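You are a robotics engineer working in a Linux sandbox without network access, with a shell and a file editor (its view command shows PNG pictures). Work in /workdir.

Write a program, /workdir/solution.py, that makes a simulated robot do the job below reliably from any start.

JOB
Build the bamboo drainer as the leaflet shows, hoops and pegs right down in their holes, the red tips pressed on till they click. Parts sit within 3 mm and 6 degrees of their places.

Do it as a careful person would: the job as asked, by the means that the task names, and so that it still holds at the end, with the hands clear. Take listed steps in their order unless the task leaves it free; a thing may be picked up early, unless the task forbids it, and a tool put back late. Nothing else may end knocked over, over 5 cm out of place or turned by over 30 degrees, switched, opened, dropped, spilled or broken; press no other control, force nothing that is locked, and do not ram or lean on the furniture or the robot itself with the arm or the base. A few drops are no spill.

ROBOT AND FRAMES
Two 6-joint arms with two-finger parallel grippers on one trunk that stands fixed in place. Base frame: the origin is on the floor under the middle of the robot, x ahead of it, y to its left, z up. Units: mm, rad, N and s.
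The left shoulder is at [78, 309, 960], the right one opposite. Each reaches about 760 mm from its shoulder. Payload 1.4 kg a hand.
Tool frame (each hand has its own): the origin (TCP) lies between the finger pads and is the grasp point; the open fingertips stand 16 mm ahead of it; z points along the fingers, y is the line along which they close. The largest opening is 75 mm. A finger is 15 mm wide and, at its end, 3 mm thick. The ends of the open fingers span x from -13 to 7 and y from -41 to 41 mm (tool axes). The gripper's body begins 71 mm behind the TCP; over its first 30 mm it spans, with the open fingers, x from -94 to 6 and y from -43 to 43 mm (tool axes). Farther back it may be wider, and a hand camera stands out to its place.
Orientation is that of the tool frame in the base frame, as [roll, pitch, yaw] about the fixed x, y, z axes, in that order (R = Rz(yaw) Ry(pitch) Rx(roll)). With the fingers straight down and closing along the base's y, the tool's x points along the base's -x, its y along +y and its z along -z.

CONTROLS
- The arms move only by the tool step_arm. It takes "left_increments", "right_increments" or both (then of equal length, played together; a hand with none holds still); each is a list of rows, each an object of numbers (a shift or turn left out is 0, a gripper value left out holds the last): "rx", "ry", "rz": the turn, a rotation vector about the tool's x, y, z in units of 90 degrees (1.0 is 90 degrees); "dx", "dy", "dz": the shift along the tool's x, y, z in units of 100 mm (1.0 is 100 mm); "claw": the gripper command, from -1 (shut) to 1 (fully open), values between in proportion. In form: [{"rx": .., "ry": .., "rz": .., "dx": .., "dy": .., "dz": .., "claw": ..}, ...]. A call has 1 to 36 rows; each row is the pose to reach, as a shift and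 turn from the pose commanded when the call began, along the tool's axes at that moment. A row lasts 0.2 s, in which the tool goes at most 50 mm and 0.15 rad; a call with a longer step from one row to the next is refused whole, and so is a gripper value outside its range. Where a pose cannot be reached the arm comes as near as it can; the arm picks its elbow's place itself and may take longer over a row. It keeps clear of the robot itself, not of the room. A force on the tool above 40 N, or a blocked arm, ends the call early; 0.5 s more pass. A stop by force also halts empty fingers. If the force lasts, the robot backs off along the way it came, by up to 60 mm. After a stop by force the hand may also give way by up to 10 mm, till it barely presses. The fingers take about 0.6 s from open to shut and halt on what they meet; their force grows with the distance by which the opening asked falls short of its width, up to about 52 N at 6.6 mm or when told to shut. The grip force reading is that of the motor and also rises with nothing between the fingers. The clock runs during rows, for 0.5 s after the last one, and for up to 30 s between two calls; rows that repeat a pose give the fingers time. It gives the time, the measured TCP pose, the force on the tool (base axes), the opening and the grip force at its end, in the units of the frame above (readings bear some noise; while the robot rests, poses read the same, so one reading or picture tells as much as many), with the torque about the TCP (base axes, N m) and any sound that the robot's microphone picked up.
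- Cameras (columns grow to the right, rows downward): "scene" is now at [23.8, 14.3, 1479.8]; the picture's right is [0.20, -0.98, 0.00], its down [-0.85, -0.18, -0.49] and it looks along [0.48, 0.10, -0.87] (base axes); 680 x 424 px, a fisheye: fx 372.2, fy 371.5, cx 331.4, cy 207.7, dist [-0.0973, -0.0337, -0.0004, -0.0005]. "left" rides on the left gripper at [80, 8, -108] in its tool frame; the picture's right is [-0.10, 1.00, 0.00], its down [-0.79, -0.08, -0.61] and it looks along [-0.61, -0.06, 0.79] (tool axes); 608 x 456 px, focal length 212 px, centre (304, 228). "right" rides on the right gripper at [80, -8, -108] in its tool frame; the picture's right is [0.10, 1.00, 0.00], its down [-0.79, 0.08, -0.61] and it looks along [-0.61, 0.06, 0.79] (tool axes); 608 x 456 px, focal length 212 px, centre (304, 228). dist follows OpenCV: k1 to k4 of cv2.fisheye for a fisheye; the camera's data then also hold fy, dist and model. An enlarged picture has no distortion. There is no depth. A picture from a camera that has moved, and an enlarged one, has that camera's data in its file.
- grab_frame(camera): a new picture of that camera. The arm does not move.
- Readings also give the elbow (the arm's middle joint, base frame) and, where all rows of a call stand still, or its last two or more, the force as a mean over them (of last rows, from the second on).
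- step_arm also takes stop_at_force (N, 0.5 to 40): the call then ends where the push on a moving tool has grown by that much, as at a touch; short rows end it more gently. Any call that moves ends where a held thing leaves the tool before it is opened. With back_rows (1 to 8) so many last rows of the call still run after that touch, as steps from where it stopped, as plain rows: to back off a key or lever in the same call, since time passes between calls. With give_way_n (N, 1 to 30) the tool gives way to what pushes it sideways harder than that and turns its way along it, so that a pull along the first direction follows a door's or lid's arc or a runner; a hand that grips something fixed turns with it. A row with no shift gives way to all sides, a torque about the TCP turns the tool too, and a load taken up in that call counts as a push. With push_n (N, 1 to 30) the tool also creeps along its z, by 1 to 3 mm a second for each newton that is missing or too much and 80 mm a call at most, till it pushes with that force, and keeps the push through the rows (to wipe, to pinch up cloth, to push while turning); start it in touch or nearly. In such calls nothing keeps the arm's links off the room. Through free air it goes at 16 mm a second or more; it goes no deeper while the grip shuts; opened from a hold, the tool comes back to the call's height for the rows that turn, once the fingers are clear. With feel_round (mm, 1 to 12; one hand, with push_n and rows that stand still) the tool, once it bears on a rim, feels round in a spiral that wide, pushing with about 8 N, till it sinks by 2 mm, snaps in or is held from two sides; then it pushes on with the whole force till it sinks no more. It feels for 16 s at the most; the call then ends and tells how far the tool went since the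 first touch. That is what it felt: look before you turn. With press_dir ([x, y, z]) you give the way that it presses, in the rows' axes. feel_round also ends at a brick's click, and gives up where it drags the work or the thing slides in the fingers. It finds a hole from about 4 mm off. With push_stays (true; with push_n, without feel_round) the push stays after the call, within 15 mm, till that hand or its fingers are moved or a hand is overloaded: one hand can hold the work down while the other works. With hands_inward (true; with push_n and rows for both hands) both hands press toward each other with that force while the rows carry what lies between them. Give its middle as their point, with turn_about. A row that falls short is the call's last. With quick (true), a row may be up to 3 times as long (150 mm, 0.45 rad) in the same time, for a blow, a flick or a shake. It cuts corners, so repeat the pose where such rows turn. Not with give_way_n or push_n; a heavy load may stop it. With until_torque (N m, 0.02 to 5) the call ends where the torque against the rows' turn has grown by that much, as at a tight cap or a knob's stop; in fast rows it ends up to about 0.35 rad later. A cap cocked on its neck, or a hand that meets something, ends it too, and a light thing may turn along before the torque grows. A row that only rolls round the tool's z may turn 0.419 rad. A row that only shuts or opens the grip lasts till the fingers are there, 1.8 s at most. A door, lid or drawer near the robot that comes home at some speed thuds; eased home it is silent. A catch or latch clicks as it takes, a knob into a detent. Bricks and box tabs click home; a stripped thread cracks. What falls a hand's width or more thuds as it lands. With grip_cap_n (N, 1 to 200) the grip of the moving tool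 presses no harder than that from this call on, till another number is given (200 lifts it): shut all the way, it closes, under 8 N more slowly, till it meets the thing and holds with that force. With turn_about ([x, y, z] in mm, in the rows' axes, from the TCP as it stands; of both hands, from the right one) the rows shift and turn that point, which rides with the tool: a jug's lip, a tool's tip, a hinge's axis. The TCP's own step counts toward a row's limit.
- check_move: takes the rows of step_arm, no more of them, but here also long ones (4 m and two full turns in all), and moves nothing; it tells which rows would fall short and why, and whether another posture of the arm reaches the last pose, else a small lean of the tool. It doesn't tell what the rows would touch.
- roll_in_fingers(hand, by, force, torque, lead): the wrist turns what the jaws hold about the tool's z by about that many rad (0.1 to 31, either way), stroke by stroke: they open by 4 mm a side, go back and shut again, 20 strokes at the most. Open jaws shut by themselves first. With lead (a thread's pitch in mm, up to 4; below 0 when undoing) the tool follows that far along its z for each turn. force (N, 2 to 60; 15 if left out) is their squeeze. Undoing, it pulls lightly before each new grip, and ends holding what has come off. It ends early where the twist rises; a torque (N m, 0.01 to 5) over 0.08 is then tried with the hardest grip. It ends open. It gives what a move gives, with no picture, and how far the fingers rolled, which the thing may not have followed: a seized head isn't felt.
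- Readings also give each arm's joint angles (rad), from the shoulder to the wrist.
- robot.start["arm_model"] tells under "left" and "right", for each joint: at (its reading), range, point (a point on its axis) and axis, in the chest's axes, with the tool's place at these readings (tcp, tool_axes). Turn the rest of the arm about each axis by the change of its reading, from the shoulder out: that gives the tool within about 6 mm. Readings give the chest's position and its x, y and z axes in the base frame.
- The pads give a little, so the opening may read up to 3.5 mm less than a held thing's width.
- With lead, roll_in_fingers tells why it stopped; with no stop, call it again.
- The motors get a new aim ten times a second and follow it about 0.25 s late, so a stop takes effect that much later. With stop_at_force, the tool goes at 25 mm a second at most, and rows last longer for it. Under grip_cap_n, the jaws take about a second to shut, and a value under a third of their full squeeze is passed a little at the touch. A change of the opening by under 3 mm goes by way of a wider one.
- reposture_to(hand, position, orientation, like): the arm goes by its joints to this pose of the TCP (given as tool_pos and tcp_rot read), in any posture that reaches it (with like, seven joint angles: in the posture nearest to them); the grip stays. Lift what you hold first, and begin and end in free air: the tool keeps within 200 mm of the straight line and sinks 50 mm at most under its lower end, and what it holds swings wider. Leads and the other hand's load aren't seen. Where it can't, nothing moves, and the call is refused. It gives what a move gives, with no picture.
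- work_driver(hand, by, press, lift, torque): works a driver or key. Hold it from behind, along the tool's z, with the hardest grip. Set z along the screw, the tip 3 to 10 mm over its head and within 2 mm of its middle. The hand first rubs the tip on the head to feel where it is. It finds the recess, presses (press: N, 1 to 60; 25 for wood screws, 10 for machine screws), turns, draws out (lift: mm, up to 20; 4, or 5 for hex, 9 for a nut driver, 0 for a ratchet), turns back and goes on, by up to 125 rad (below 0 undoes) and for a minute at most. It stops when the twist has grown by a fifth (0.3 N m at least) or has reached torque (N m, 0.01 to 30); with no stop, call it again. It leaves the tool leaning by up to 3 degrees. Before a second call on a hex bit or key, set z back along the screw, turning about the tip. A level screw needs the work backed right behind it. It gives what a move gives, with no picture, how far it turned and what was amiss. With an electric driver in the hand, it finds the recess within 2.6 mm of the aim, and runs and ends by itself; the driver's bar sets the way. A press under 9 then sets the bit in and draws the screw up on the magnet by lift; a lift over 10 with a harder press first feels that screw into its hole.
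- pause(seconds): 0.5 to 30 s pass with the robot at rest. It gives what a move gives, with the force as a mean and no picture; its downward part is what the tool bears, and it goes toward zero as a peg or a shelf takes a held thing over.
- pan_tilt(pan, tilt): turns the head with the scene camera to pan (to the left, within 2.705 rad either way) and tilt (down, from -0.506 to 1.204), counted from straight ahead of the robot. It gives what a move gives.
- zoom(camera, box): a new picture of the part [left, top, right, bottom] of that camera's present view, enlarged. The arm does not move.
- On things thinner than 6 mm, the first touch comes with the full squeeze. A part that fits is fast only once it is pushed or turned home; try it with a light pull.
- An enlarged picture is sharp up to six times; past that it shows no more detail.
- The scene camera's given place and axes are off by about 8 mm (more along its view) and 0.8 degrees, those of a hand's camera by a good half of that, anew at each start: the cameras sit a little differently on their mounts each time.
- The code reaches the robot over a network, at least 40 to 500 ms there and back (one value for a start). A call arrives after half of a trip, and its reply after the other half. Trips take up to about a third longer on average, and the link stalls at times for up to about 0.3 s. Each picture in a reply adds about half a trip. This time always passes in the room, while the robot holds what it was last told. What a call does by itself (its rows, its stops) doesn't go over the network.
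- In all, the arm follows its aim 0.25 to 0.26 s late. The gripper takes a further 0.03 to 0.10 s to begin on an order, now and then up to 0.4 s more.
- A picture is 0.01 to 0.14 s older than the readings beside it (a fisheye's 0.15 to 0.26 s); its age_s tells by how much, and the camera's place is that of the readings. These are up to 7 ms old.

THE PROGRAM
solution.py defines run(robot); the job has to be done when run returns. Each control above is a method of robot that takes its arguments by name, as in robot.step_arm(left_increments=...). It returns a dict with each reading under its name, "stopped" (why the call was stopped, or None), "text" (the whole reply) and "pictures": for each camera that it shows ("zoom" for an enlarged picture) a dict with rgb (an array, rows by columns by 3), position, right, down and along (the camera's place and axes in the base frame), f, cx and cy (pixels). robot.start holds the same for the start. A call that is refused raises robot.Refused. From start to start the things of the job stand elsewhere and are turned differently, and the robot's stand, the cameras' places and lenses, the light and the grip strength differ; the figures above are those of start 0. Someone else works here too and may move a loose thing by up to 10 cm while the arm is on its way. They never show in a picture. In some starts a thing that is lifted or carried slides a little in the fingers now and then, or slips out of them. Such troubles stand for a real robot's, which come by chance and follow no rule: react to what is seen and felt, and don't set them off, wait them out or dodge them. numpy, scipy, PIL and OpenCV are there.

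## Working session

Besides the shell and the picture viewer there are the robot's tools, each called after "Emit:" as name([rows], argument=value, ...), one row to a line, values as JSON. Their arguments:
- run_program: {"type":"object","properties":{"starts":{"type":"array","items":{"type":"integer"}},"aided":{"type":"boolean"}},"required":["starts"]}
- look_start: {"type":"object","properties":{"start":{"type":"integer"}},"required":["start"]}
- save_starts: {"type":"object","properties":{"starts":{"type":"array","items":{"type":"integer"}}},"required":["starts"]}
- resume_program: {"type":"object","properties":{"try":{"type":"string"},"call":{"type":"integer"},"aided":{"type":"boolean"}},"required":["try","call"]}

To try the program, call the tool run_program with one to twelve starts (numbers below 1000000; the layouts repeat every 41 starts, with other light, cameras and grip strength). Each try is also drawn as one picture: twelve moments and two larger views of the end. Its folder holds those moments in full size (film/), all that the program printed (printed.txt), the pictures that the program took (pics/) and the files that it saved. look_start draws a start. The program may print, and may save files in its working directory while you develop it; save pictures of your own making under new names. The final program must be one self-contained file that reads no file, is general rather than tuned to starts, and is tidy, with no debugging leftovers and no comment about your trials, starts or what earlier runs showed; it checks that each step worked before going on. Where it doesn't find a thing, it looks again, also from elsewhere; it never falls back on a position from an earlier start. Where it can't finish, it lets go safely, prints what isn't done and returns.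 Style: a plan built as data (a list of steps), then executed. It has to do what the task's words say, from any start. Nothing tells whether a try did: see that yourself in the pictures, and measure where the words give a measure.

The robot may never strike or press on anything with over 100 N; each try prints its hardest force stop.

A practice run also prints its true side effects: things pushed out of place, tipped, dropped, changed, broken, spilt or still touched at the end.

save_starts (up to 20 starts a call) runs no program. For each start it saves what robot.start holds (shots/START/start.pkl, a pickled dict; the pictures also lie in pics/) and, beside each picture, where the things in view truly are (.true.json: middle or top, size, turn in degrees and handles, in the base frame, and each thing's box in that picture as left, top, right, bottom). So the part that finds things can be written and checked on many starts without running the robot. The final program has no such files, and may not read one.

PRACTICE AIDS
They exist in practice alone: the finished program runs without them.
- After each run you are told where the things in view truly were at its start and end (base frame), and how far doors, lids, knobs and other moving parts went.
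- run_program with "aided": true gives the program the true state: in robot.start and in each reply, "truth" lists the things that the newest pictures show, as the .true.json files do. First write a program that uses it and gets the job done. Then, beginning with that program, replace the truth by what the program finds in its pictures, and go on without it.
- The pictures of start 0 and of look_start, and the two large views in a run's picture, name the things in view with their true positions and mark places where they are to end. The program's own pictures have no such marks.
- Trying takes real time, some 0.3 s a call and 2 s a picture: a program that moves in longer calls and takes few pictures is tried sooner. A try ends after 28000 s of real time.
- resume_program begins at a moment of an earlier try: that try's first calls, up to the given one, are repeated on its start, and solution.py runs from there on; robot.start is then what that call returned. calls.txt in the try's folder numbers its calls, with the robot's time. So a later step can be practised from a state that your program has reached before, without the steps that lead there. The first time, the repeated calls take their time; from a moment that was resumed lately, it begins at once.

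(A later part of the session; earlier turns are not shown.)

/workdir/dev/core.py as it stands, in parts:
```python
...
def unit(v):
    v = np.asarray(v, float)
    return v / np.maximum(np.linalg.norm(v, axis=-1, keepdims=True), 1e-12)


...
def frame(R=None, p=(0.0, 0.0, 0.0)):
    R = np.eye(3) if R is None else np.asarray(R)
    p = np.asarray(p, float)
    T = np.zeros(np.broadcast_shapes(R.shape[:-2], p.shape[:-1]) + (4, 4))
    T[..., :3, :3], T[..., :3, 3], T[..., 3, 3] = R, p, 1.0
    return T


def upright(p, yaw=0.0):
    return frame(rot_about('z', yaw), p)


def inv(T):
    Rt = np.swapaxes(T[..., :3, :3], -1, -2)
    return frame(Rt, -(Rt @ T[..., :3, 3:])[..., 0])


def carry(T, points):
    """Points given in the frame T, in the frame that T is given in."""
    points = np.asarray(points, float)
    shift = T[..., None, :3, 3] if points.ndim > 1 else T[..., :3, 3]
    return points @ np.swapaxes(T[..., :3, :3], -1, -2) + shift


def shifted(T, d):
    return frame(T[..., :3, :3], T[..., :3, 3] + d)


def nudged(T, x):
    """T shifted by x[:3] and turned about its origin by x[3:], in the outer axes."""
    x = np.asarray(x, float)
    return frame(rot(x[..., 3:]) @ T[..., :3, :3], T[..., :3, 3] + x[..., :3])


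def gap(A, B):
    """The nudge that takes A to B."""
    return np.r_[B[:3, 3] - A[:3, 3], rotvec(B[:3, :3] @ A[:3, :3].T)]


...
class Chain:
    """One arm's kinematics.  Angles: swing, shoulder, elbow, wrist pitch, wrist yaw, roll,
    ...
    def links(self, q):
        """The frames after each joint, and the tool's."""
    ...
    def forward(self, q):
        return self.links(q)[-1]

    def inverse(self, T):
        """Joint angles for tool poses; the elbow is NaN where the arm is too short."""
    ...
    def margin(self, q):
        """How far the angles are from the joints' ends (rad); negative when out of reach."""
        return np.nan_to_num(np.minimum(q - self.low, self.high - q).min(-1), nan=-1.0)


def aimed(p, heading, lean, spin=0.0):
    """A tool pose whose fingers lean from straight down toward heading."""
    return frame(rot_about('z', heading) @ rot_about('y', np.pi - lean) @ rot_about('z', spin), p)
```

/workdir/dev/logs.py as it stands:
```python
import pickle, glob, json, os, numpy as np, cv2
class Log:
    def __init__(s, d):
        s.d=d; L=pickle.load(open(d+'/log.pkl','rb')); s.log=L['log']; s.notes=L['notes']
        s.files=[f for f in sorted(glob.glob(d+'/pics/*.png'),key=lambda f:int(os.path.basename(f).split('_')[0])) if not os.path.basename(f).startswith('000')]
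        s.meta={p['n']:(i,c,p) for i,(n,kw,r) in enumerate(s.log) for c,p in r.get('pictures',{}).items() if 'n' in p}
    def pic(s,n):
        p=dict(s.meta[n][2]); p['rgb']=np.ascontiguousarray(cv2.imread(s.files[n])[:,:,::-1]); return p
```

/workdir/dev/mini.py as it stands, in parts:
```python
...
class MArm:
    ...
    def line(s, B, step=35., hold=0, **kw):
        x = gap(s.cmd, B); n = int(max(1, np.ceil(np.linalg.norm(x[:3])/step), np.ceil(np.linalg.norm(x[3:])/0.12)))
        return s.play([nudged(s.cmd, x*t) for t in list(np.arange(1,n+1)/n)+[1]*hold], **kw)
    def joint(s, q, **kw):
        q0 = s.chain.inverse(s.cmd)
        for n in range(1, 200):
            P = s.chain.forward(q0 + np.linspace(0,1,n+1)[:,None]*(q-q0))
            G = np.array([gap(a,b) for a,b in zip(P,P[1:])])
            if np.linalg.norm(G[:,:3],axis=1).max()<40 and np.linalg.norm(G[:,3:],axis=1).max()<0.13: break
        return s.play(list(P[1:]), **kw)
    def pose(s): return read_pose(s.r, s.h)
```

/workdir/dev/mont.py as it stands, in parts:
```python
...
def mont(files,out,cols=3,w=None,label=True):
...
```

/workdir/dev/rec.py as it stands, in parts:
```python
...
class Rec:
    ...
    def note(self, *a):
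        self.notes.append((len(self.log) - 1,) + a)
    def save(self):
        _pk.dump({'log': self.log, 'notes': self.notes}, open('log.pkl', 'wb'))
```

View /workdir/pics/m.png

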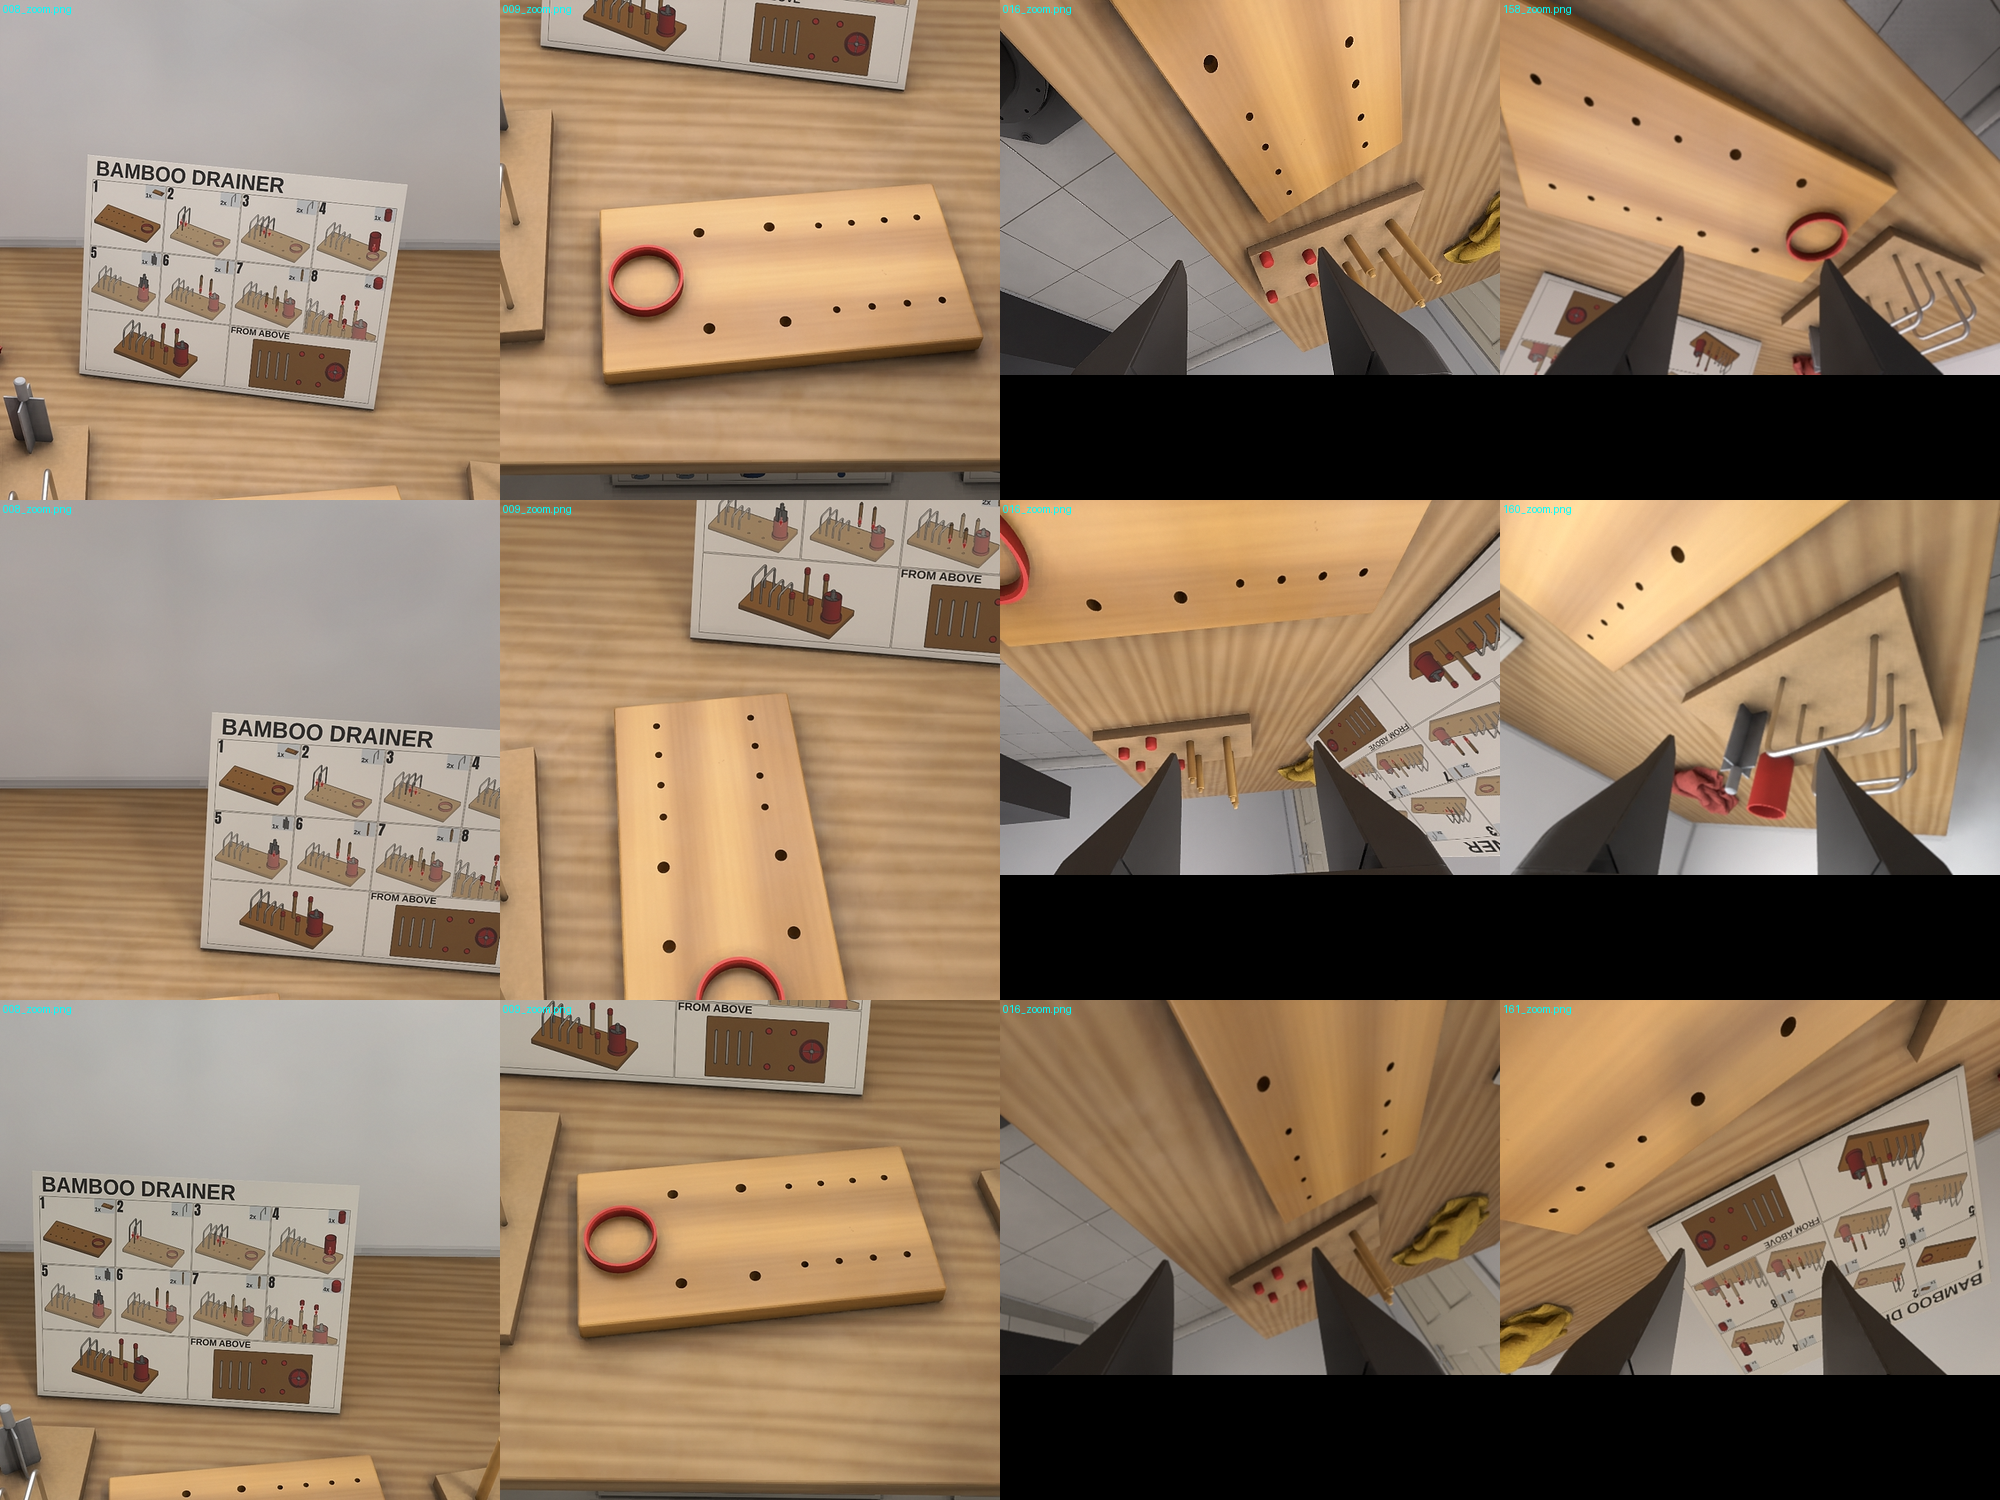

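```bash
cd /workdir && cat > dev/cal1.py <<'EOF'
import sys; sys.path.insert(0,'dev')
from core import *; from logs import *
from scipy.optimize import least_squares
from scipy import ndimage as ndi
np.set_printoptions(suppress=True,precision=2,linewidth=170)
HOLES=np.array([[x,y,0] for x in (-140,-108,-76,-44) for y in (46,-46)]+[[4,53,0],[72,53,0],[4,-48.5,0],[72,-48.5,0]],float)
RAD=np.array([3.4]*8+[5.3]*4)
def camT(p): 
    U,_,V=np.linalg.svd(np.array([p['right'],p['down'],p['along']]).T); return frame(U@V,p['position'])
def proj(p,T,X,fs=1):
    c=carry(inv(T),X); return c[...,:2]/c[...,2:]*p['f']*fs+[p['cx'],p['cy']]
def plane(p,T,uv):
    d=np.c_[(uv-[p['cx'],p['cy']])/p['f'],np.ones(len(uv))]@T[:3,:3].T
    return T[:3,3]-d*T[2,3]/d[:,2:]
def blobs(p):
    im=p['rgb'].astype(np.float32); g=im[:,:,0]
    bg=cv2.morphologyEx(g,cv2.MORPH_CLOSE,np.ones((51,51),np.uint8))
    m=(g<0.55*bg).astype(np.uint8)
    n,l,st,ce=cv2.connectedComponentsWithStats(m); out=[]
    H,W=g.shape
    for i in range(1,n):
        x,y,w,h,a=st[i]
        if a<8 or w>60 or h>60 or x<5 or y<5 or x+w>W-5 or y+h>H-5: continue
        sl=np.s_[y-5:y+h+5,x-5:x+w+5]; mm=l[sl]==i
        d=ndi.distance_transform_edt(~mm); ring=(d>2.5)&(d<=5)
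        col=np.median(im[sl][ring],0)
        if col[0]<1.25*col[2] or col[1]<0.55*col[0] or g[sl][ring].std()>0.08*col[0]: continue
        lo=np.percentile(g[sl][mm],40)
        wt=np.clip((col[0]-g[sl])/(col[0]-lo)*1.5-.25,0,1)*(d<=2.5)
        ys,xs=np.nonzero(wt); w_=wt[ys,xs]
        out.append((np.c_[xs+x-4.5,ys+y-4.5],w_))
    return out
def centres(p,T,B):
    C=[];Rr=[]
    for uv,w in B:
        X=plane(p,T,uv); z=carry(inv(T),X)[:,2]; dA=np.abs(z**3/p['f']**2/T[2,3])
        C.append((X*(w*dA)[:,None]).sum(0)/(w*dA).sum()); Rr.append(np.sqrt((w*dA).sum()/np.pi))
    return np.array(C),np.array(Rr)
def match(p,T0):
    B=blobs(p)
    if len(B)<5: return None
    C,Rr=centres(p,T0,B); ok=(np.abs(C[:,0])<260)&(np.abs(C[:,1])<150)&(Rr>2)&(Rr<8)
    B=[b for b,o in zip(B,ok) if o]; C=C[ok];Rr=Rr[ok]
    if len(B)<5: return None
    uv=proj(p,T0,C); best=None
    for i in range(len(C)):
        for j in range(12):
            if np.linalg.norm(C[i]-HOLES[j])>60 or abs(np.log(Rr[i]/RAD[j]))>.3: continue
            # turn camera so that they agree
            a=unit(C[i]-T0[:3,3]);b=unit(HOLES[j]-T0[:3,3]); T=nudged(T0,np.r_[0,0,0,np.cross(a,b)])
            for tol in (13,8,4,2):
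                X=plane(p,T,uv); D=np.linalg.norm(X[:,None]-HOLES,axis=2); k=D.argmin(1); o=(D.min(1)<tol)&(np.abs(np.log(Rr/RAD[k]))<.35)
                if o.sum()<4: break
                s=least_squares(lambda x:np.r_[(proj(p,nudged(T0,x),HOLES[k[o]])-uv[o]).ravel(),x[:3]/20,x[3:]/.1],gap(T0,T),method='lm'); T=nudged(T0,s.x)
            else:
                sc=o.sum()-0.1*s.cost
                if best is None or sc>best[0]: best=(sc,T,k[o],o)
    if best is None or best[3].sum()<6: return None
    sc,T,k,o=best; C,Rr=centres(p,T,[b for b,x in zip(B,o) if x])
    return T,k,proj(p,T,C),Rr
if __name__=='__main__':
    TR={0:upright([499,-68,762],np.radians(95.3)),2:upright([431,0,762],np.radians(-174)),14:upright([561,-20,762],np.radians(97))}
    obs=[]
    for s,Tb in TR.items():
        L=Log(f'runs/006_start{s}')
        for n,(i,c,_) in L.meta.items():
            cam=L.log[i][1]['camera']
            if n in (0,1,3,4): continue
            p=L.pic(n); T0=inv(Tb)@camT(p); m=match(p,T0)
            if m is None: continue
            p.pop('rgb'); obs.append(dict(s=s,n=n,i=i,cam=cam,p=p,T0=T0,T=m[0],k=m[1],uv=m[2],r=m[3],reply=L.log[i][2],Tb=Tb,note=[x for x in L.notes if x[0]==i-1]))
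    print(len(obs)); pickle.dump(obs,open('dev/obs1.pkl','wb'))
EOF
python3 dev/cal1.py && cat > dev/cal2.py <<'EOF'
from cal1 import *
obs=[o for o in pickle.load(open('dev/obs1.pkl','rb')) if len(o['k'])>=7 and o['cam']!='scene']
from scipy.sparse import lil_matrix
keys=sorted({(o['s'],o['cam']) for o in obs})
def res(x):
    H=HOLES.copy(); H[:,:2]+=x[:24].reshape(12,2); out=[]
    for j,o in enumerate(obs):
        out.append((proj(o['p'],nudged(o['T'],x[30+6*j:36+6*j]*[1,1,1,.01,.01,.01]),H[o['k']],1+x[24+keys.index((o['s'],o['cam']))]*.01)-o['uv']).ravel())
    return np.r_[np.concatenate(out),x[:16]*3]
n=30+6*len(obs); m=len(res(np.zeros(n))); S=lil_matrix((m,n)); S[:,:30]=1; r=0
for j,o in enumerate(obs): S[r:r+2*len(o['k']),30+6*j:36+6*j]=1; r+=2*len(o['k'])
s=least_squares(res,np.zeros(n),jac_sparsity=S,loss='soft_l1',f_scale=.3,max_nfev=60)
print(len(obs),np.median(np.abs(s.fun)),s.fun.std()); print(HOLES[:,:2]+s.x[:24].reshape(12,2)); print(keys,s.x[24:30])
K=np.concatenate([o['k'] for o in obs]);R=np.concatenate([o['r'] for o in obs]); print([round(np.median(R[K==k])*2,2) for k in range(12)])
EOF
python3 dev/cal2.py
```

```text
158
143 0.02401815079622338 0.11409043524672154
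[[-140.92   45.89]
 [-140.9   -45.9 ]
 [-108.32   45.91]
 [-108.3   -45.9 ]
 [ -75.72   45.9 ]
 [ -75.7   -45.9 ]
 [ -43.11   45.9 ]
 [ -43.07  -45.89]
 [   4.81   53.05]
 [  73.12   53.05]
 [   4.86  -48.92]
 [  73.2   -48.88]]
[(0, 'left'), (0, 'right'), (2, 'left'), (2, 'right'), (14, 'left'), (14, 'right')] [-0.04 -0.02  0.05 -0.01 -0.01 -0.02]
[np.float64(6.07), np.float64(6.12), np.float64(6.09), np.float64(6.1), np.float64(6.17), np.float64(6.09), np.float64(6.15), np.float64(6.12), np.float64(10.01), np.float64(10.0), np.float64(9.9), np.float64(9.89)]/workdir/dev/cal1.py:29: RuntimeWarning: divide by zero encountered in divide
  wt=np.clip((col[0]-g[sl])/(col[0]-lo)*1.5-.25,0,1)*(d<=2.5)
/workdir/dev/cal1.py:29: RuntimeWarning: invalid value encountered in divide
  wt=np.clip((col[0]-g[sl])/(col[0]-lo)*1.5-.25,0,1)*(d<=2.5)
```

```bash
cd /workdir && cat > dev/cal3.py <<'EOF'
from cal1 import *
HOLES[:]=[[x,y,0] for x in (-140.9,-108.3,-75.7,-43.1) for y in (45.9,-45.9)]+[[4.85,53.05,0],[73.15,53.05,0],[4.85,-48.9,0],[73.15,-48.9,0]]
obs=[o for o in pickle.load(open('dev/obs1.pkl','rb')) if len(o['k'])>=7 and o['cam']!='scene']
st=pickle.load(open('shots/0/start.pkl','rb'))
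CH={h:Chain(st['arm_model'][h],np.array([0,0,960.])) for h in ('left','right')}
def read_pose(r, h): return frame(Rotation.from_euler('xyz', r[h + '_tcp_rot']).as_matrix(), r[h + '_tool_pos'])
for o in obs:
    s=least_squares(lambda x:(proj(o['p'],nudged(o['T'],x),HOLES[o['k']])-o['uv']).ravel(),np.zeros(6),method='lm'); o['T']=nudged(o['T'],s.x); o['rms']=s.fun.std()
    o['cov']=np.linalg.inv(s.jac.T@s.jac)*0.06**2
    o['tool']=read_pose(o['reply'],o['cam']); o['q']=CH[o['cam']].inverse(o['tool']); o['mount']=inv(o['tool'])@camT(o['p'])
    o['qc']=CH[o['cam']].inverse(o['note'][0][3])
obs=[o for o in obs if o['rms']<.2]
if __name__=='__main__':
  for s,h in ((0,'left'),(14,'right')):
    print(s,h)
    for o in obs:
        if o['s']==s and o['cam']==h:
            true=o['Tb']@o['T']@inv(o['mount']); g=gap(o['tool'],true)
            print(o['n'],o['note'][0][4:],'q',o['q'],'err',g[:3].round(1),np.degrees(g[3:]),'dq',np.degrees(CH[h].inverse(true)-o['q']),'lag',np.degrees(o['q']-o['qc']))
EOF
python3 dev/cal3.py
```

```text
Traceback (most recent call last):
  File "/workdir/dev/cal3.py", line 10, in <module>
    o['tool']=read_pose(o['reply'],o['cam']); o['q']=CH[o['cam']].inverse(o['tool']); o['mount']=inv(o['tool'])@camT(o['p'])
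              ~~~~~~~~~^^^^^^^^^^^^^^^^^^^^^
  File "/workdir/dev/cal3.py", line 6, in read_pose
    def read_pose(r, h): return frame(Rotation.from_euler('xyz', r[h + '_tcp_rot']).as_matrix(), r[h + '_tool_pos'])
                                                                 ~^^^^^^^^^^^^^^^^
KeyError: 'left_tcp_rot'
```

```bash
cd /workdir && python3 - <<'EOF'
import re
s=open('dev/cal3.py').read()
s=s.replace("for o in obs:\n    s=least","LG={s:Log(f'runs/006_start{s}') for s in (0,2,14)}\nfor o in obs:\n    o['reply']=LG[o['s']].log[o['i']-1][2]\n    s=least",1)
open('dev/cal3.py','w').write(s)
EOF
python3 dev/cal3.py | cut -c1-220
```

```text
0 left
5 () q [-0.57  0.81 -0.6  -0.45  0.15 -0.72] err [-5.6  9.6 -0.7] [-0.72  3.45  0.01] dq [ 1.49  0.31 -0.49  2.62 -2.68  0.94] lag [ 0.55 -1.22  1.13 -0.13 -0.68  0.66]
6 () q [-0.9   0.86 -0.76 -0.51 -0.11  1.01] err [ 0.5 16.  -7.1] [ 0.89  3.58 -0.27] dq [ 1.97 -0.08  0.76  2.43 -2.89  1.24] lag [ 0.01 -0.61  0.74  0.15  0.56 -0.62]
7 () q [-0.81  0.51 -0.06 -0.92 -0.33  1.13] err [-2.4 14.9 -6.6] [ 0.6   3.63 -0.69] dq [ 2.09  0.28  0.18  3.14 -3.12  1.73] lag [-0.21  1.07 -0.57  0.27  0.38 -0.2 ]
8 () q [-0.74  0.8  -0.71 -0.27  0.06  0.06] err [-5.8 11.5 -0.4] [-0.24  3.6  -0.06] dq [ 1.51 -0.48  0.92  2.04 -2.78  1.17] lag [-0.03 -0.56  0.   -0.21 -0.64  0.39]
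9 () q [-0.99  0.79 -0.54 -0.93  0.4  -0.48] err [ -3.3  12.2 -13.1] [ 1.48  3.29 -1.28] dq [ 1.21 -0.53  2.3   0.97 -3.03  0.88] lag [ 0.09  0.99 -0.62  1.18 -0.41  0.25]
10 () q [-0.94  0.82 -0.59 -0.97  0.23 -0.58] err [ -5.2  10.6 -11.5] [ 1.46  3.07 -1.48] dq [ 0.94 -0.38  1.72  1.5  -2.78  0.83] lag [-0.19 -1.31  0.49  0.38  0.71  0.59]
11 () q [-0.46  0.72 -0.39 -0.97 -0.27 -0.11] err [-4.4 13.2 -5.8] [-0.49  3.25 -0.8 ] dq [ 1.85  0.54 -0.31  2.85 -3.01  1.17] lag [-0.24  1.64 -0.94 -0.51  0.76 -0.33]
12 () q [-0.81  0.49 -0.01 -1.02  0.18 -0.39] err [-6.9 12.6 -7.7] [ 0.52  3.51 -0.99] dq [ 1.47 -0.43  1.44  1.65 -3.09  1.08] lag [ 0.11  1.15 -0.44  0.49 -0.65  0.49]
13 (0, 1) q [-0.82  0.48  0.   -1.03  0.19 -0.4 ] err [-5.6 13.5 -7.7] [ 0.51  3.5  -0.81] dq [ 1.67 -0.4   1.38  1.66 -3.11  1.09] lag [ 0.05  0.92 -0.08  0.07 -0.19 -0.01]
14 (0, -1) q [-0.82  0.48  0.   -1.03  0.19 -0.4 ] err [-7.6 11.7 -7.6] [ 0.55  3.51 -1.1 ] dq [ 1.32 -0.44  1.4   1.7  -3.08  1.02] lag [-0.27  0.77 -0.09  0.08 -0.23 -0.01]
15 (1, 1) q [-0.82  0.48  0.   -1.03  0.19 -0.4 ] err [-7.4 11.8 -7.8] [ 0.61  3.49 -1.04] dq [ 1.32 -0.37  1.34  1.73 -3.    1.02] lag [-0.16  0.93 -0.07  0.16 -0.22 -0.07]
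16 (1, -1) q [-0.82  0.45  0.01 -1.03  0.19 -0.4 ] err [-7.  11.7 -6.8] [ 0.5   3.29 -1.1 ] dq [ 1.35 -0.6   1.42  1.65 -3.02  1.03] lag [-0.14 -1.1   0.29 -0.09 -0.2  -0.04]
17 (2, 1) q [-0.82  0.45  0.02 -1.03  0.19 -0.4 ] err [-7.4 11.8 -7.3] [ 0.56  3.4  -1.02] dq [ 1.32 -0.5   1.41  1.7  -2.97  0.97] lag [ 0.   -0.87  1.02 -0.1  -0.23 -0.03]
18 (2, -1) q [-0.82  0.46 -0.   -1.03  0.19 -0.4 ] err [-6.5 12.4 -6.9] [ 0.56  3.35 -1.05] dq [ 1.45 -0.56  1.34  1.78 -3.04  1.06] lag [-0.08 -0.71 -0.35 -0.05 -0.21 -0.04]
19 (3, 1) q [-0.82  0.46  0.   -1.02  0.19 -0.4 ] err [-6.3 12.6 -6.5] [ 0.52  3.41 -0.93] dq [ 1.51 -0.54  1.26  1.84 -3.05  1.03] lag [-0.16 -0.65 -0.11  0.77 -0.18 -0.06]
20 (3, -1) q [-0.82  0.46  0.   -1.05  0.19 -0.4 ] err [-6.6 12.3 -7.1] [ 0.55  3.33 -1.07] dq [ 1.43 -0.56  1.38  1.72 -3.05  1.05] lag [-0.03 -0.66  0.01 -0.83 -0.19  0.  ]
21 (4, 1) q [-0.82  0.46  0.   -1.03  0.2  -0.4 ] err [-6.  12.9 -7. ] [ 0.64  3.28 -0.94] dq [ 1.49 -0.55  1.35  1.75 -2.9   1.08] lag [-0.08 -0.52 -0.06 -0.06  0.53 -0.04]
22 (4, -1) q [-0.82  0.46  0.   -1.03  0.18 -0.4 ] err [-6.9 11.8 -7. ] [ 0.52  3.39 -1.05] dq [ 1.38 -0.47  1.27  1.78 -3.04  1.01] lag [ 0.03 -0.44  0.   -0.02 -0.8  -0.04]
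23 (5, 1) q [-0.82  0.46  0.   -1.03  0.18 -0.39] err [-6.7 12.1 -7.1] [ 0.55  3.34 -1.11] dq [ 1.41 -0.53  1.37  1.69 -3.04  1.11] lag [-0.02 -0.47  0.06 -0.06 -0.38  0.61]
24 (5, -1) q [-0.82  0.46  0.   -1.03  0.19 -0.41] err [-6.7 12.5 -7.1] [ 0.5   3.35 -0.97] dq [ 1.45 -0.59  1.48  1.64 -3.03  1.  ] lag [-0.05 -0.44  0.01 -0.07 -0.19 -0.65]
25 () q [-0.58  0.81 -0.7  -0.52 -0.08 -0.02] err [-4.5 12.8 -2.5] [-0.37  3.32 -0.37] dq [ 1.72  0.08  0.03  2.59 -2.74  1.13] lag [-0.37 -1.1   0.76 -0.9   0.51 -0.61]
26 () q [-0.62  0.67 -0.31 -0.79  0.15 -0.88] err [-5.5 10.8 -5.1] [-0.22  3.57 -0.42] dq [ 1.54  0.27  0.09  2.33 -2.82  0.94] lag [ 0.2   1.14 -0.74  0.91 -0.76  0.21]
27 () q [-0.69  0.93 -0.87 -0.43 -0.06  0.91] err [-0.6 16.1 -5.3] [-0.13  3.53 -0.12] dq [ 2.16  0.24 -0.03  2.61 -2.92  1.39] lag [ 0.04 -1.11  0.8  -0.78  0.88 -0.57]
28 () q [-0.59  0.33  0.12 -1.   -0.12  0.02] err [-6.9 12.4 -4.2] [-0.26  3.38 -1.01] dq [ 1.97 -0.18  0.49  2.63 -3.27  1.57] lag [-0.37  0.74  0.14 -0.08  0.5   0.25]
29 () q [-0.67  0.75 -0.45 -0.65 -0.03  0.03] err [-4.3 14.2 -2.7] [-0.34  3.5  -0.13] dq [ 1.91 -0.32  0.86  2.08 -2.94  1.14] lag [-0.03 -1.67  1.3  -0.75 -0.42 -0.52]
30 () q [-0.89  0.65 -0.25 -1.08 -0.1   0.28] err [ -2.3  15.8 -10.6] [ 1.14  3.28 -1.  ] dq [ 1.75 -0.3   1.61  1.8  -3.09  1.09] lag [-0.19  1.3  -1.08  1.14  0.78 -0.65]
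31 () q [-0.51  0.76 -0.48 -0.96 -0.23 -0.1 ] err [-4.  13.  -5.6] [-0.23  3.18 -1.09] dq [ 1.76  0.43 -0.37  2.94 -3.11  1.24] lag [-0.13 -1.18  0.73 -0.54  0.26  0.47]
32 () q [-0.73  0.38  0.05 -0.87  0.18 -0.21] err [-6.3 13.3 -5.2] [-0.02  3.58 -0.55] dq [ 1.91 -0.5   1.13  1.87 -3.14  1.32] lag [ 0.07  0.61 -0.6  -0.02 -0.75  0.37]
33 () q [-0.76  0.85 -0.66 -0.45  0.07 -0.83] err [-4.2 11.8 -1.7] [0.35 3.39 0.15] dq [ 1.39  0.06  0.19  2.43 -2.28  0.72] lag [ 0.4  -1.51  1.24 -0.85  0.35  0.48]
34 () q [-0.99  0.93 -0.78 -0.56  0.05  0.62] err [-0.6 16.1 -7.8] [ 1.23  3.46 -0.3 ] dq [ 1.69 -0.75  2.24  1.45 -2.76  1.05] lag [ 0.15 -0.79  0.85 -0.14  0.56 -0.25]
36 () q [-0.85  0.95 -0.91 -0.6   0.09 -0.9 ] err [-3.7 12.1 -6.9] [ 0.9   3.26 -0.64] dq [ 1.23 -0.36  1.3   1.86 -2.51  0.69] lag [ 0.5  -1.78  2.17 -1.33  0.11 -0.23]
37 () q [-0.8   0.95 -0.86 -0.33  0.13 -1.25] err [-6.7  8.3 -4.1] [ 0.43  3.69 -0.21] dq [ 0.92  0.57 -0.35  2.63 -2.5   0.61] lag [-0.47  1.81 -1.64  0.44 -0.38  0.03]
38 () q [-0.83  0.81 -0.56 -0.56  0.17 -1.15] err [-5.3 10.9 -5.3] [ 0.58  3.75 -0.07] dq [ 1.24  0.24  0.31  2.33 -2.63  0.59] lag [ 0.12  1.28 -0.79  0.67 -0.38 -0.47]
14 right
39 () q [ 0.63  0.87 -0.74 -0.34  0.02 -0.73] err [ 1.9  2.8 -0.4] [-0.34 -1.28  1.56] dq [ 0.47 -0.45  1.08 -1.45 -0.76 -1.3 ] lag [-0.07 -1.59  1.8   0.16 -0.26  0.65]
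41 () q [ 0.61  0.72 -0.52 -0.68 -0.28 -0.23] err [ 0.9 -1.3  2.3] [-0.9  -0.81  1.27] dq [ 0.11 -0.71  1.04 -0.95 -0.52 -1.65] lag [-0.2   0.05  0.6  -0.8   0.42  0.65]
42 () q [ 0.5   0.18  0.36 -1.28  0.22 -0.95] err [-0.9  2.8  4.9] [-1.22 -2.03  1.09] dq [ 0.98 -0.82  0.48 -0.54 -1.43 -1.5 ] lag [ 0.31  1.1  -0.92  0.87 -0.49  0.42]
44 () q [ 0.62  0.51  0.01 -1.04  0.02 -0.61] err [0.1 3.4 1.3] [-0.75 -1.52  1.55] dq [ 0.73 -0.31  0.6  -1.06 -0.88 -1.47] lag [ 0.19  1.04 -0.71 -0.86  0.5   0.26]
46 () q [ 0.44  0.52 -0.09 -0.75  0.04  0.51] err [-3.7 -1.7 -1.5] [-0.38 -1.37  1.9 ] dq [ 0.3  -1.62  2.87 -2.27 -0.35 -1.82] lag [ 0.47  0.92 -0.24 -0.82  0.22 -0.28]
47 (0, 1) q [ 0.44  0.52 -0.09 -0.74  0.04  0.51] err [-4.1 -1.8 -1.7] [-0.42 -1.36  1.89] dq [ 0.33 -1.69  3.02 -2.32 -0.41 -1.79] lag [ 0.4   1.02 -0.29 -0.23  0.09 -0.12]
48 (0, -1) q [ 0.43  0.51 -0.09 -0.74  0.04  0.51] err [-3.  -4.3 -1.5] [-0.42 -1.36  1.56] dq [-0.04 -1.74  3.05 -2.32 -0.38 -1.82] lag [-0.21  0.7  -0.27  0.06  0.06 -0.04]
49 (1, 1) q [ 0.43  0.53 -0.09 -0.74  0.04  0.51] err [-3.1 -3.9 -1.8] [-0.42 -1.29  1.57] dq [ 0.01 -1.64  2.95 -2.26 -0.4  -1.76] lag [-0.21  1.34  0.07  0.03  0.05 -0.09]
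50 (1, -1) q [ 0.42  0.48 -0.08 -0.74  0.04  0.51] err [-2.9 -3.8 -0.5] [-0.48 -1.42  1.52] dq [ 0.03 -1.75  2.8  -2.09 -0.45 -1.75] lag [-0.32 -1.17  0.51 -0.22  0.17 -0.1 ]
51 (2, 1) q [ 0.42  0.49 -0.08 -0.74  0.04  0.51] err [-3.  -3.6 -0.9] [-0.42 -1.36  1.65] dq [ 0.03 -1.71  2.83 -2.13 -0.35 -1.85] lag [-0.34 -0.58  0.4  -0.07  0.12 -0.15]
52 (2, -1) q [ 0.43  0.5  -0.1  -0.74  0.03  0.51] err [-2.7 -3.7 -0.7] [-0.5  -1.41  1.59] dq [ 0.03 -1.69  2.76 -2.09 -0.45 -1.82] lag [-0.16 -0.33 -0.45  0.   -0.04 -0.06]
53 (3, 1) q [ 0.43  0.5  -0.09 -0.73  0.03  0.51] err [-3.1 -3.9 -1.1] [-0.5  -1.38  1.56] dq [ 0.05 -1.75  2.92 -2.17 -0.48 -1.76] lag [-0.09 -0.34 -0.12  0.65  0.01 -0.03]
54 (3, -1) q [ 0.43  0.5  -0.09 -0.75  0.03  0.51] err [-2.7 -3.9 -0.8] [-0.5  -1.44  1.52] dq [ 0.01 -1.73  2.87 -2.18 -0.47 -1.77] lag [-0.18 -0.26  0.02 -0.73 -0.02 -0.11]
55 (4, 1) q [ 0.43  0.5  -0.09 -0.74  0.05  0.51] err [-2.7 -3.8 -1.2] [-0.34 -1.31  1.56] dq [-0.05 -1.63  2.78 -2.13 -0.26 -1.81] lag [-0.27 -0.31  0.11 -0.34  0.85 -0.04]
56 (4, -1) q [ 0.43  0.5  -0.09 -0.74  0.02  0.51] err [-2.6 -4.3 -0.9] [-0.53 -1.42  1.51] dq [-0.02 -1.73  2.86 -2.18 -0.5  -1.79] lag [-0.03 -0.3   0.02 -0.16 -0.77 -0.07]
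57 (5, 1) q [ 0.43  0.5  -0.09 -0.74  0.03  0.52] err [-2.9 -4.1 -0.9] [-0.49 -1.39  1.48] dq [ 0.01 -1.75  2.9  -2.17 -0.47 -1.73] lag [-0.01 -0.32  0.08 -0.18 -0.3   0.78]
58 (5, -1) q [ 0.43  0.5  -0.09 -0.74  0.03  0.5 ] err [-2.7 -4.2 -0.9] [-0.52 -1.39  1.6 ] dq [-0.02 -1.71  2.83 -2.12 -0.45 -1.87] lag [-0.03 -0.34  0.13 -0.1  -0.22 -0.5 ]
60 () q [ 0.58  0.56 -0.17 -0.72  0.1  -0.96] err [1.6 2.5 1. ] [-0.43 -1.62  1.44] dq [ 0.53 -0.51  0.91 -1.39 -0.88 -1.28] lag [-0.25 -0.81  0.68 -1.02  0.37 -0.67]
61 () q [ 0.53  0.56 -0.17 -0.97 -0.15  0.28] err [-2.6 -0.7  0.6] [-1.04 -1.02  1.7 ] dq [ 0.38 -1.09  1.82 -1.38 -0.44 -1.9 ] lag [ 0.25  0.88  0.18  0.26  0.51 -0.38]
62 () q [ 0.58  0.53 -0.12 -0.95 -0.06  0.09] err [-0.1 -2.   0.5] [-0.93 -1.33  1.26] dq [ 0.22 -0.87  1.49 -1.34 -0.75 -1.68] lag [-0.33  0.94 -0.15 -0.79 -0.61  0.4 ]
64 () q [ 0.36  0.76 -0.48 -0.37 -0.03  1.06] err [-6.2 -1.8 -1.3] [ 0.15 -1.16  1.98] dq [ 0.19 -2.81  5.06 -3.45 -0.09 -1.81] lag [ 0.22 -0.56  0.1  -0.38  0.48 -0.55]
65 () q [ 0.43  0.73 -0.44 -0.7   0.   -0.48] err [ 2.  -2.7  0.8] [-0.9  -1.19  1.31] dq [-0.03 -0.74  1.37 -1.34 -0.64 -1.76] lag [-0.13  0.82  0.65  0.14 -0.54  0.54]
67 () q [ 0.45  0.69 -0.48 -0.37  0.1  -1.1 ] err [1.1 3.5 0.2] [-0.33 -1.48  1.75] dq [ 0.66 -0.86  1.57 -1.77 -0.74 -1.24] lag [ 0.44  0.74  0.52 -0.78 -0.53  0.83]
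68 () q [ 0.37  0.5  -0.09 -0.89 -0.06  0.77] err [-5.1 -2.2 -0.7] [-0.74 -1.13  1.85] dq [ 0.18 -1.77  3.01 -2.15 -0.18 -2.  ] lag [ 0.4   0.76  0.16  0.16  0.44 -0.36]
69 () q [ 0.37  0.78 -0.48 -0.84 -0.14  0.78] err [-3.4 -2.7 -0.6] [-0.85 -1.    1.76] dq [ 0.01 -1.85  3.59 -2.67 -0.07 -2.12] lag [ 0.22 -0.93  0.71 -0.46  0.47 -0.39]
70 () q [ 0.59  0.66 -0.31 -0.85 -0.03  0.55] err [-1.1 -2.3 -1.5] [-0.84 -1.35  1.36] dq [ 0.21 -1.08  2.25 -1.89 -0.71 -1.71] lag [ 0.18  0.62  0.43  0.05 -0.65  0.52]
71 () q [ 0.51  0.49  0.14 -1.32  0.05  0.72] err [-3.7 -0.7 -2.1] [-1.16 -1.64  1.52] dq [ 0.52 -0.88  2.03 -1.91 -0.76 -1.93] lag [ 0.28  1.1  -1.08  1.16 -0.67 -0.5 ]
```

```bash
cd /workdir && cat > dev/cal4.py <<'EOF'
from cal3 import *
def grav(ch,q):
    F=ch.links(q); masses=[(1,[0,0,132],1.2),(2,[130,0,50],1.0),(3,[30,0,-50],.45),(4,[0,0,-25],.35),(5,[0,0,-80],.6)]
    tau=np.zeros(6)
    for j,a in enumerate('zyyyxz'):
        ax=F[j][:3,'xyz'.index(a)]*(1 if j<5 else -1)
        for l,c,m in masses:
            if l>=j: tau[j]+=ax@np.cross(carry(F[l],c)-F[j][:3,3],[0,0,-9.81e-3*m])
    return tau
for o in obs: o['g']=grav(CH[o['cam']],o['q']); o['W']=np.linalg.cholesky(np.linalg.inv(o['cov']+np.diag([.2,.2,.2,.0008,.0008,.0008])**2)).T; o['sg']=np.clip((o['qc']-o['q'])/np.radians([.3,.8,.6,.6,.5,.4]),-1,1)
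d=np.radians(1)
for mode in ('off','off+g','off+g+b','off+g+b+root','off+g+b+root+gain'):
  print('==',mode)
  for s in (0,2,14):
    O=[o for o in obs if o['s']==s]
    def pred(x,o):
        y=x[4:].reshape(2,-1)[int(o['cam']=='right')]
        q=o['q']+y[:6]*d*2
        if 'g' in mode.split('+'): q=q+y[12:18]*d*.3*o['g']
        if 'b' in mode.split('+'): q=q-y[18:24]*d*.15*o['sg']
        if 'gain' in mode: q=q+y[30:36]*.01*o['q']
        T=CH[o['cam']].forward(q)
        if 'root' in mode:
            r=frame(None,CH[o['cam']].root); T=nudged(r,y[24:30]*[2,2,2,.005,.005,.005])@inv(r)@T
        return inv(nudged(o['Tb'],[x[0]*.4,x[1]*.4,x[2]*.4,0,0,x[3]*.3*d]))@T@nudged(o['mount'],y[6:12]*[3,3,3,.5*d,.5*d,.5*d])
    S=least_squares(lambda x:np.r_[np.concatenate([o['W']@gap(o['T'],pred(x,o)) for o in O]),x],np.zeros(4+72),method='lm')
    E=np.array([gap(o['T']@inv(o['mount']),pred(S.x,o)@inv(o['mount'])) for o in O])
    print(s,len(O),'cost',round(S.cost),'rms',E[:,:3].std(0),np.degrees(E[:,3:].std(0)))
    if mode=='off+g+b':
        for y in S.x[4:].reshape(2,-1): print('   off',y[:6]*2,'mount',y[6:12]*[3,3,3,.5,.5,.5],'g',y[12:18]*.3,'b',y[18:24]*.15)
EOF
python3 dev/cal4.py | cut -c1-220
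```

```text
== off
0 49 cost 2068 rms [0.91 1.13 0.92] [0.13 0.13 0.17]
2 39 cost 1240 rms [0.96 0.8  0.83] [0.15 0.09 0.19]
14 55 cost 1913 rms [1.16 0.76 0.89] [0.09 0.16 0.18]
== off+g
0 49 cost 1935 rms [0.9  1.12 0.89] [0.13 0.12 0.16]
2 39 cost 1192 rms [0.98 0.77 0.79] [0.14 0.1  0.19]
14 55 cost 1713 rms [1.15 0.71 0.8 ] [0.08 0.14 0.17]
== off+g+b
0 49 cost 1441 rms [0.79 1.   0.71] [0.11 0.11 0.11]
   off [ 0.66  0.55  1.02  1.76 -2.54  0.84] mount [ 3.16 -0.58 -5.46  0.19 -0.23 -0.28] g [ 0.    0.01 -0.1   0.09  1.42  0.  ] b [0.15 0.08 0.02 0.05 0.07 0.09]
   off [-1.16  0.32  0.23  2.86  0.62  0.18] mount [-0.92 -1.21  1.58  0.31 -0.09  0.13] g [ 0.   -0.    0.01  0.45  0.42  0.  ] b [ 0.14  0.07 -0.06 -0.03  0.11  0.06]
2 39 cost 841 rms [0.88 0.66 0.69] [0.14 0.09 0.11]
   off [-0.35 -0.31  0.78 -0.44  0.17  1.69] mount [-0.33  1.48 -4.2  -0.27 -0.48  0.05] g [ 0.    0.03 -0.03 -0.09  0.25  0.  ] b [ 0.16  0.04 -0.01  0.02  0.11  0.1 ]
   off [ 0.34  1.31  3.48  1.21 -3.   -2.31] mount [-7.47  2.86  0.58  0.24 -0.32 -0.18] g [ 0.   -0.02 -0.63  0.05 -0.38  0.  ] b [0.17 0.1  0.05 0.03 0.04 0.09]
14 55 cost 1026 rms [0.86 0.6  0.58] [0.06 0.12 0.09]
   off [-0.44 -0.67  1.16 -0.58  2.38 -0.71] mount [-1.7   4.33  2.99  0.14 -0.34 -0.55] g [ 0.    0.09 -0.16  0.29  0.64  0.  ] b [ 0.12  0.04 -0.13 -0.03  0.1   0.03]
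   off [ 0.4  -2.17  0.61 -1.34 -0.51 -2.09] mount [-1.09 -3.29  4.5  -0.1   0.16  0.12] g [0.   0.12 0.11 0.21 0.25 0.  ] b [ 0.16  0.04 -0.03  0.04  0.16  0.06]
== off+g+b+root
0 49 cost 679 rms [0.7  0.69 0.33] [0.08 0.09 0.08]
2 39 cost 479 rms [0.69 0.6  0.46] [0.08 0.07 0.07]
14 55 cost 712 rms [0.84 0.58 0.32] [0.04 0.07 0.06]
== off+g+b+root+gain
0 49 cost 383 rms [0.47 0.48 0.21] [0.06 0.06 0.08]
2 39 cost 221 rms [0.33 0.32 0.22] [0.07 0.07 0.07]
14 55 cost 316 rms [0.45 0.32 0.19] [0.04 0.05 0.08]
```

```bash
cd /workdir && cat > dev/exp_grip.py <<'EOF'

def run(robot):
    robot = Rec(robot)
    arms = {h: MArm(robot, h) for h in ('left', 'right')}
    def park(a):
        sg = 1 if a.h == 'left' else -1
        a.joint(np.array([sg*0.55, -0.1, 0.0, -0.2, 0, 0]))
    for a in arms.values():
        a.line(shifted(a.cmd, [0,0,1010-a.cmd[2,3]])); park(a)
    r = robot.pan_tilt(pan=0.0, tilt=0.8)
    sc = robot.grab_frame(camera='scene')['pictures']['scene']
    def px(P):
        c = np.array([sc['right'],sc['down'],sc['along']]) @ (np.array(P)-sc['position'])
        return cv2.fisheye.projectPoints(c.reshape(1,1,3),np.zeros(3),np.zeros(3),np.array([[sc['f'],0,sc['cx']],[0,sc['fy'],sc['cy']],[0,0,1]]),np.array(sc['dist']))[0].ravel()
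    def z(P,w):
        u=px(P); return robot.zoom(camera='scene', box=[int(u[0]-w),int(u[1]-w),int(u[0]+w),int(u[1]+w)])
    z([499,-68,762],90)
    for P in ([504,250,800],[650,265,810],[560,-390,810],[430,-360,770],[490,55,770]): z(P,45)
    a=arms['left']; head=sc['position']
    p=np.array([480,-30,1000.]); v=unit(p-head)
    zt=unit(np.cross(v,np.cross([.6,-.8,0],v)))
    for name,y in (('side',v),('front',np.cross(zt,v))):
        best=None
        for sg in (1,-1):
            T=frame(np.array([np.cross(sg*y,zt),sg*y,zt]).T,p); q=a.chain.inverse(T); m=a.chain.margin(q)
            print(name,sg,q,m)
            if m>0.05:
                for claw in (1,-1):
                    a.joint(q,claw=claw); a.line(a.cmd,hold=4,claw=claw); robot.note(name,a.pose(),claw)
                    z(carry(T,[0,0,-100]),110); z(carry(T,[0,0,-30]),45)
    a.joint(a.chain.inverse(aimed([440,0,900],-.6,.2)),claw=1); a.line(a.cmd,hold=4,claw=1)
    for claw in (1,0,-1):
        a.line(a.cmd,hold=4,claw=claw); robot.zoom(camera='left',box=[204,160,404,310])
    robot.save()
EOF
cat dev/core.py dev/rec.py dev/mini.py dev/exp_grip.py > solution.py
```

```text
(no output)
```

Emit:
run_program(starts=[0])

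```text
start 0: the program ran to its end; ended at 19 s after 20 calls; force stops 0; side effects: none; picture: runs/007_start0/film.png
truly, at the start (base frame, mm): drainer base middle [499.0, -68.0, 758.0], turned 95.0 degrees; tall plate hoop middle [504.0, 266.0, 801.0], turned -85.0 degrees; tall plate hoop middle [511.0, 178.0, 801.0], turned -85.0 degrees; low plate hoop middle [500.0, 310.0, 783.0], turned -85.0 degrees; low plate hoop middle [507.0, 222.0, 783.0], turned -85.0 degrees; cutlery cup middle [636.0, 300.0, 805.0], turned -85.0 degrees; cup divider middle [674.0, 231.0, 815.0], turned 85.0 degrees; long cup peg middle [591.0, -359.0, 810.0], turned -99.0 degrees; long cup peg middle [581.0, -428.0, 810.0], turned -99.0 degrees; short cup peg middle [527.0, -349.0, 790.0], turned -99.0 degrees; short cup peg middle [517.0, -418.0, 790.0], turned -99.0 degrees; peg tip middle [463.0, -339.0, 770.0], turned 81.0 degrees; peg tip middle [452.0, -408.0, 770.0], turned 81.0 degrees; peg tip middle [405.0, -299.0, 770.0], turned -86.0 degrees; peg tip middle [377.0, -402.0, 770.0], turned 131.0 degrees; peg packing middle [502.0, -381.0, 750.0], turned -99.0 degrees
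truly, at the end (base frame, mm): drainer base middle [499.0, -68.0, 758.0], turned 95.0 degrees; tall plate hoop middle [511.0, 178.0, 801.0], turned -85.0 degrees; low plate hoop middle [500.0, 310.0, 783.0], turned -85.0 degrees; low plate hoop middle [507.0, 222.0, 783.0], turned -85.0 degrees; cutlery cup middle [636.0, 300.0, 805.0], turned -85.0 degrees; long cup peg middle [591.0, -359.0, 810.0], turned -99.0 degrees; long cup peg middle [581.0, -428.0, 810.0], turned -99.0 degrees; short cup peg middle [527.0, -349.0, 790.0], turned -99.0 degrees; short cup peg middle [517.0, -418.0, 790.0], turned -99.0 degrees; peg tip middle [463.0, -339.0, 770.0], turned 81.0 degrees; peg tip middle [452.0, -408.0, 770.0], turned 81.0 degrees; peg tip middle [405.0, -299.0, 770.0], turned -86.0 degrees; peg tip middle [377.0, -402.0, 770.0], turned 131.0 degrees; hoop packing middle [565.0, 249.0, 750.0], turned -85.0 degrees; peg packing middle [502.0, -381.0, 750.0], turned -99.0 degrees; leaflet middle [874.0, -30.0, 873.0], turned -100.0 degrees
side 1 [-0.39748588  0.83652987  0.37096131 -3.27771774 -0.72328768 -1.28259482] -0.17103141005344646
side -1 [-0.5594658   0.92792498  0.50105318 -3.44303531 -0.57884856  1.95139799] -0.3363489867660512
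front 1 [-0.50549897  0.7058719   0.59695889 -3.33310524 -0.62741448  0.35202076] -0.22641890926142016
front -1 [-0.44881934  1.03600428  0.27557426 -3.361454   -0.67797194 -2.82183398] -0.7623439803609915
```

```bash
cd /workdir && python3 - <<'EOF'
import sys; sys.path.insert(0,'dev')
from logs import *; from mont import mont
L=Log('runs/007_start0'); mont([L.files[i] for i in (2,3,4,5,7,9)],'pics/m.png',3,None)
from core import *
st=pickle.load(open('shots/0/start.pkl','rb')); ch=Chain(st['arm_model']['left'],np.array([0,0,960.]))
head=np.array([44,0,1500.])
for p in ([480,-130,1000.],[450,-100,950],[560,-100,950]):
  p=np.array(p); v=unit(p-head)
  for d in ([0,-1,0],[.3,-1,0],[-.3,-1,0]):
    zt=unit(np.cross(v,np.cross(d,v)))
    print(p,d,[round(float(ch.margin(ch.inverse(frame(np.array([np.cross(y,zt),y,zt]).T,p)))),2) for y in (v,-v,np.cross(zt,v),-np.cross(zt,v))])
EOF
```

```text
[ 480. -130. 1000.] [0, -1, 0] [0.37, 0.05, 0.31, -0.68]
[ 480. -130. 1000.] [0.3, -1, 0] [0.15, -0.06, 0.03, -0.79]
[ 480. -130. 1000.] [-0.3, -1, 0] [0.19, -0.25, 0.21, -0.34]
[ 450 -100  950] [0, -1, 0] [0.27, -0.0, 0.15, -0.69]
[ 450 -100  950] [0.3, -1, 0] [-0.03, -0.24, -0.13, -0.79]
[ 450 -100  950] [-0.3, -1, 0] [0.18, -0.26, 0.21, -0.32]
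[ 560 -100  950] [0, -1, 0] [0.29, -0.02, 0.33, -0.6]
[ 560 -100  950] [0.3, -1, 0] [0.34, 0.07, 0.12, -0.76]
[ 560 -100  950] [-0.3, -1, 0] [-1.0, -0.54, 0.16, -1.0]
```

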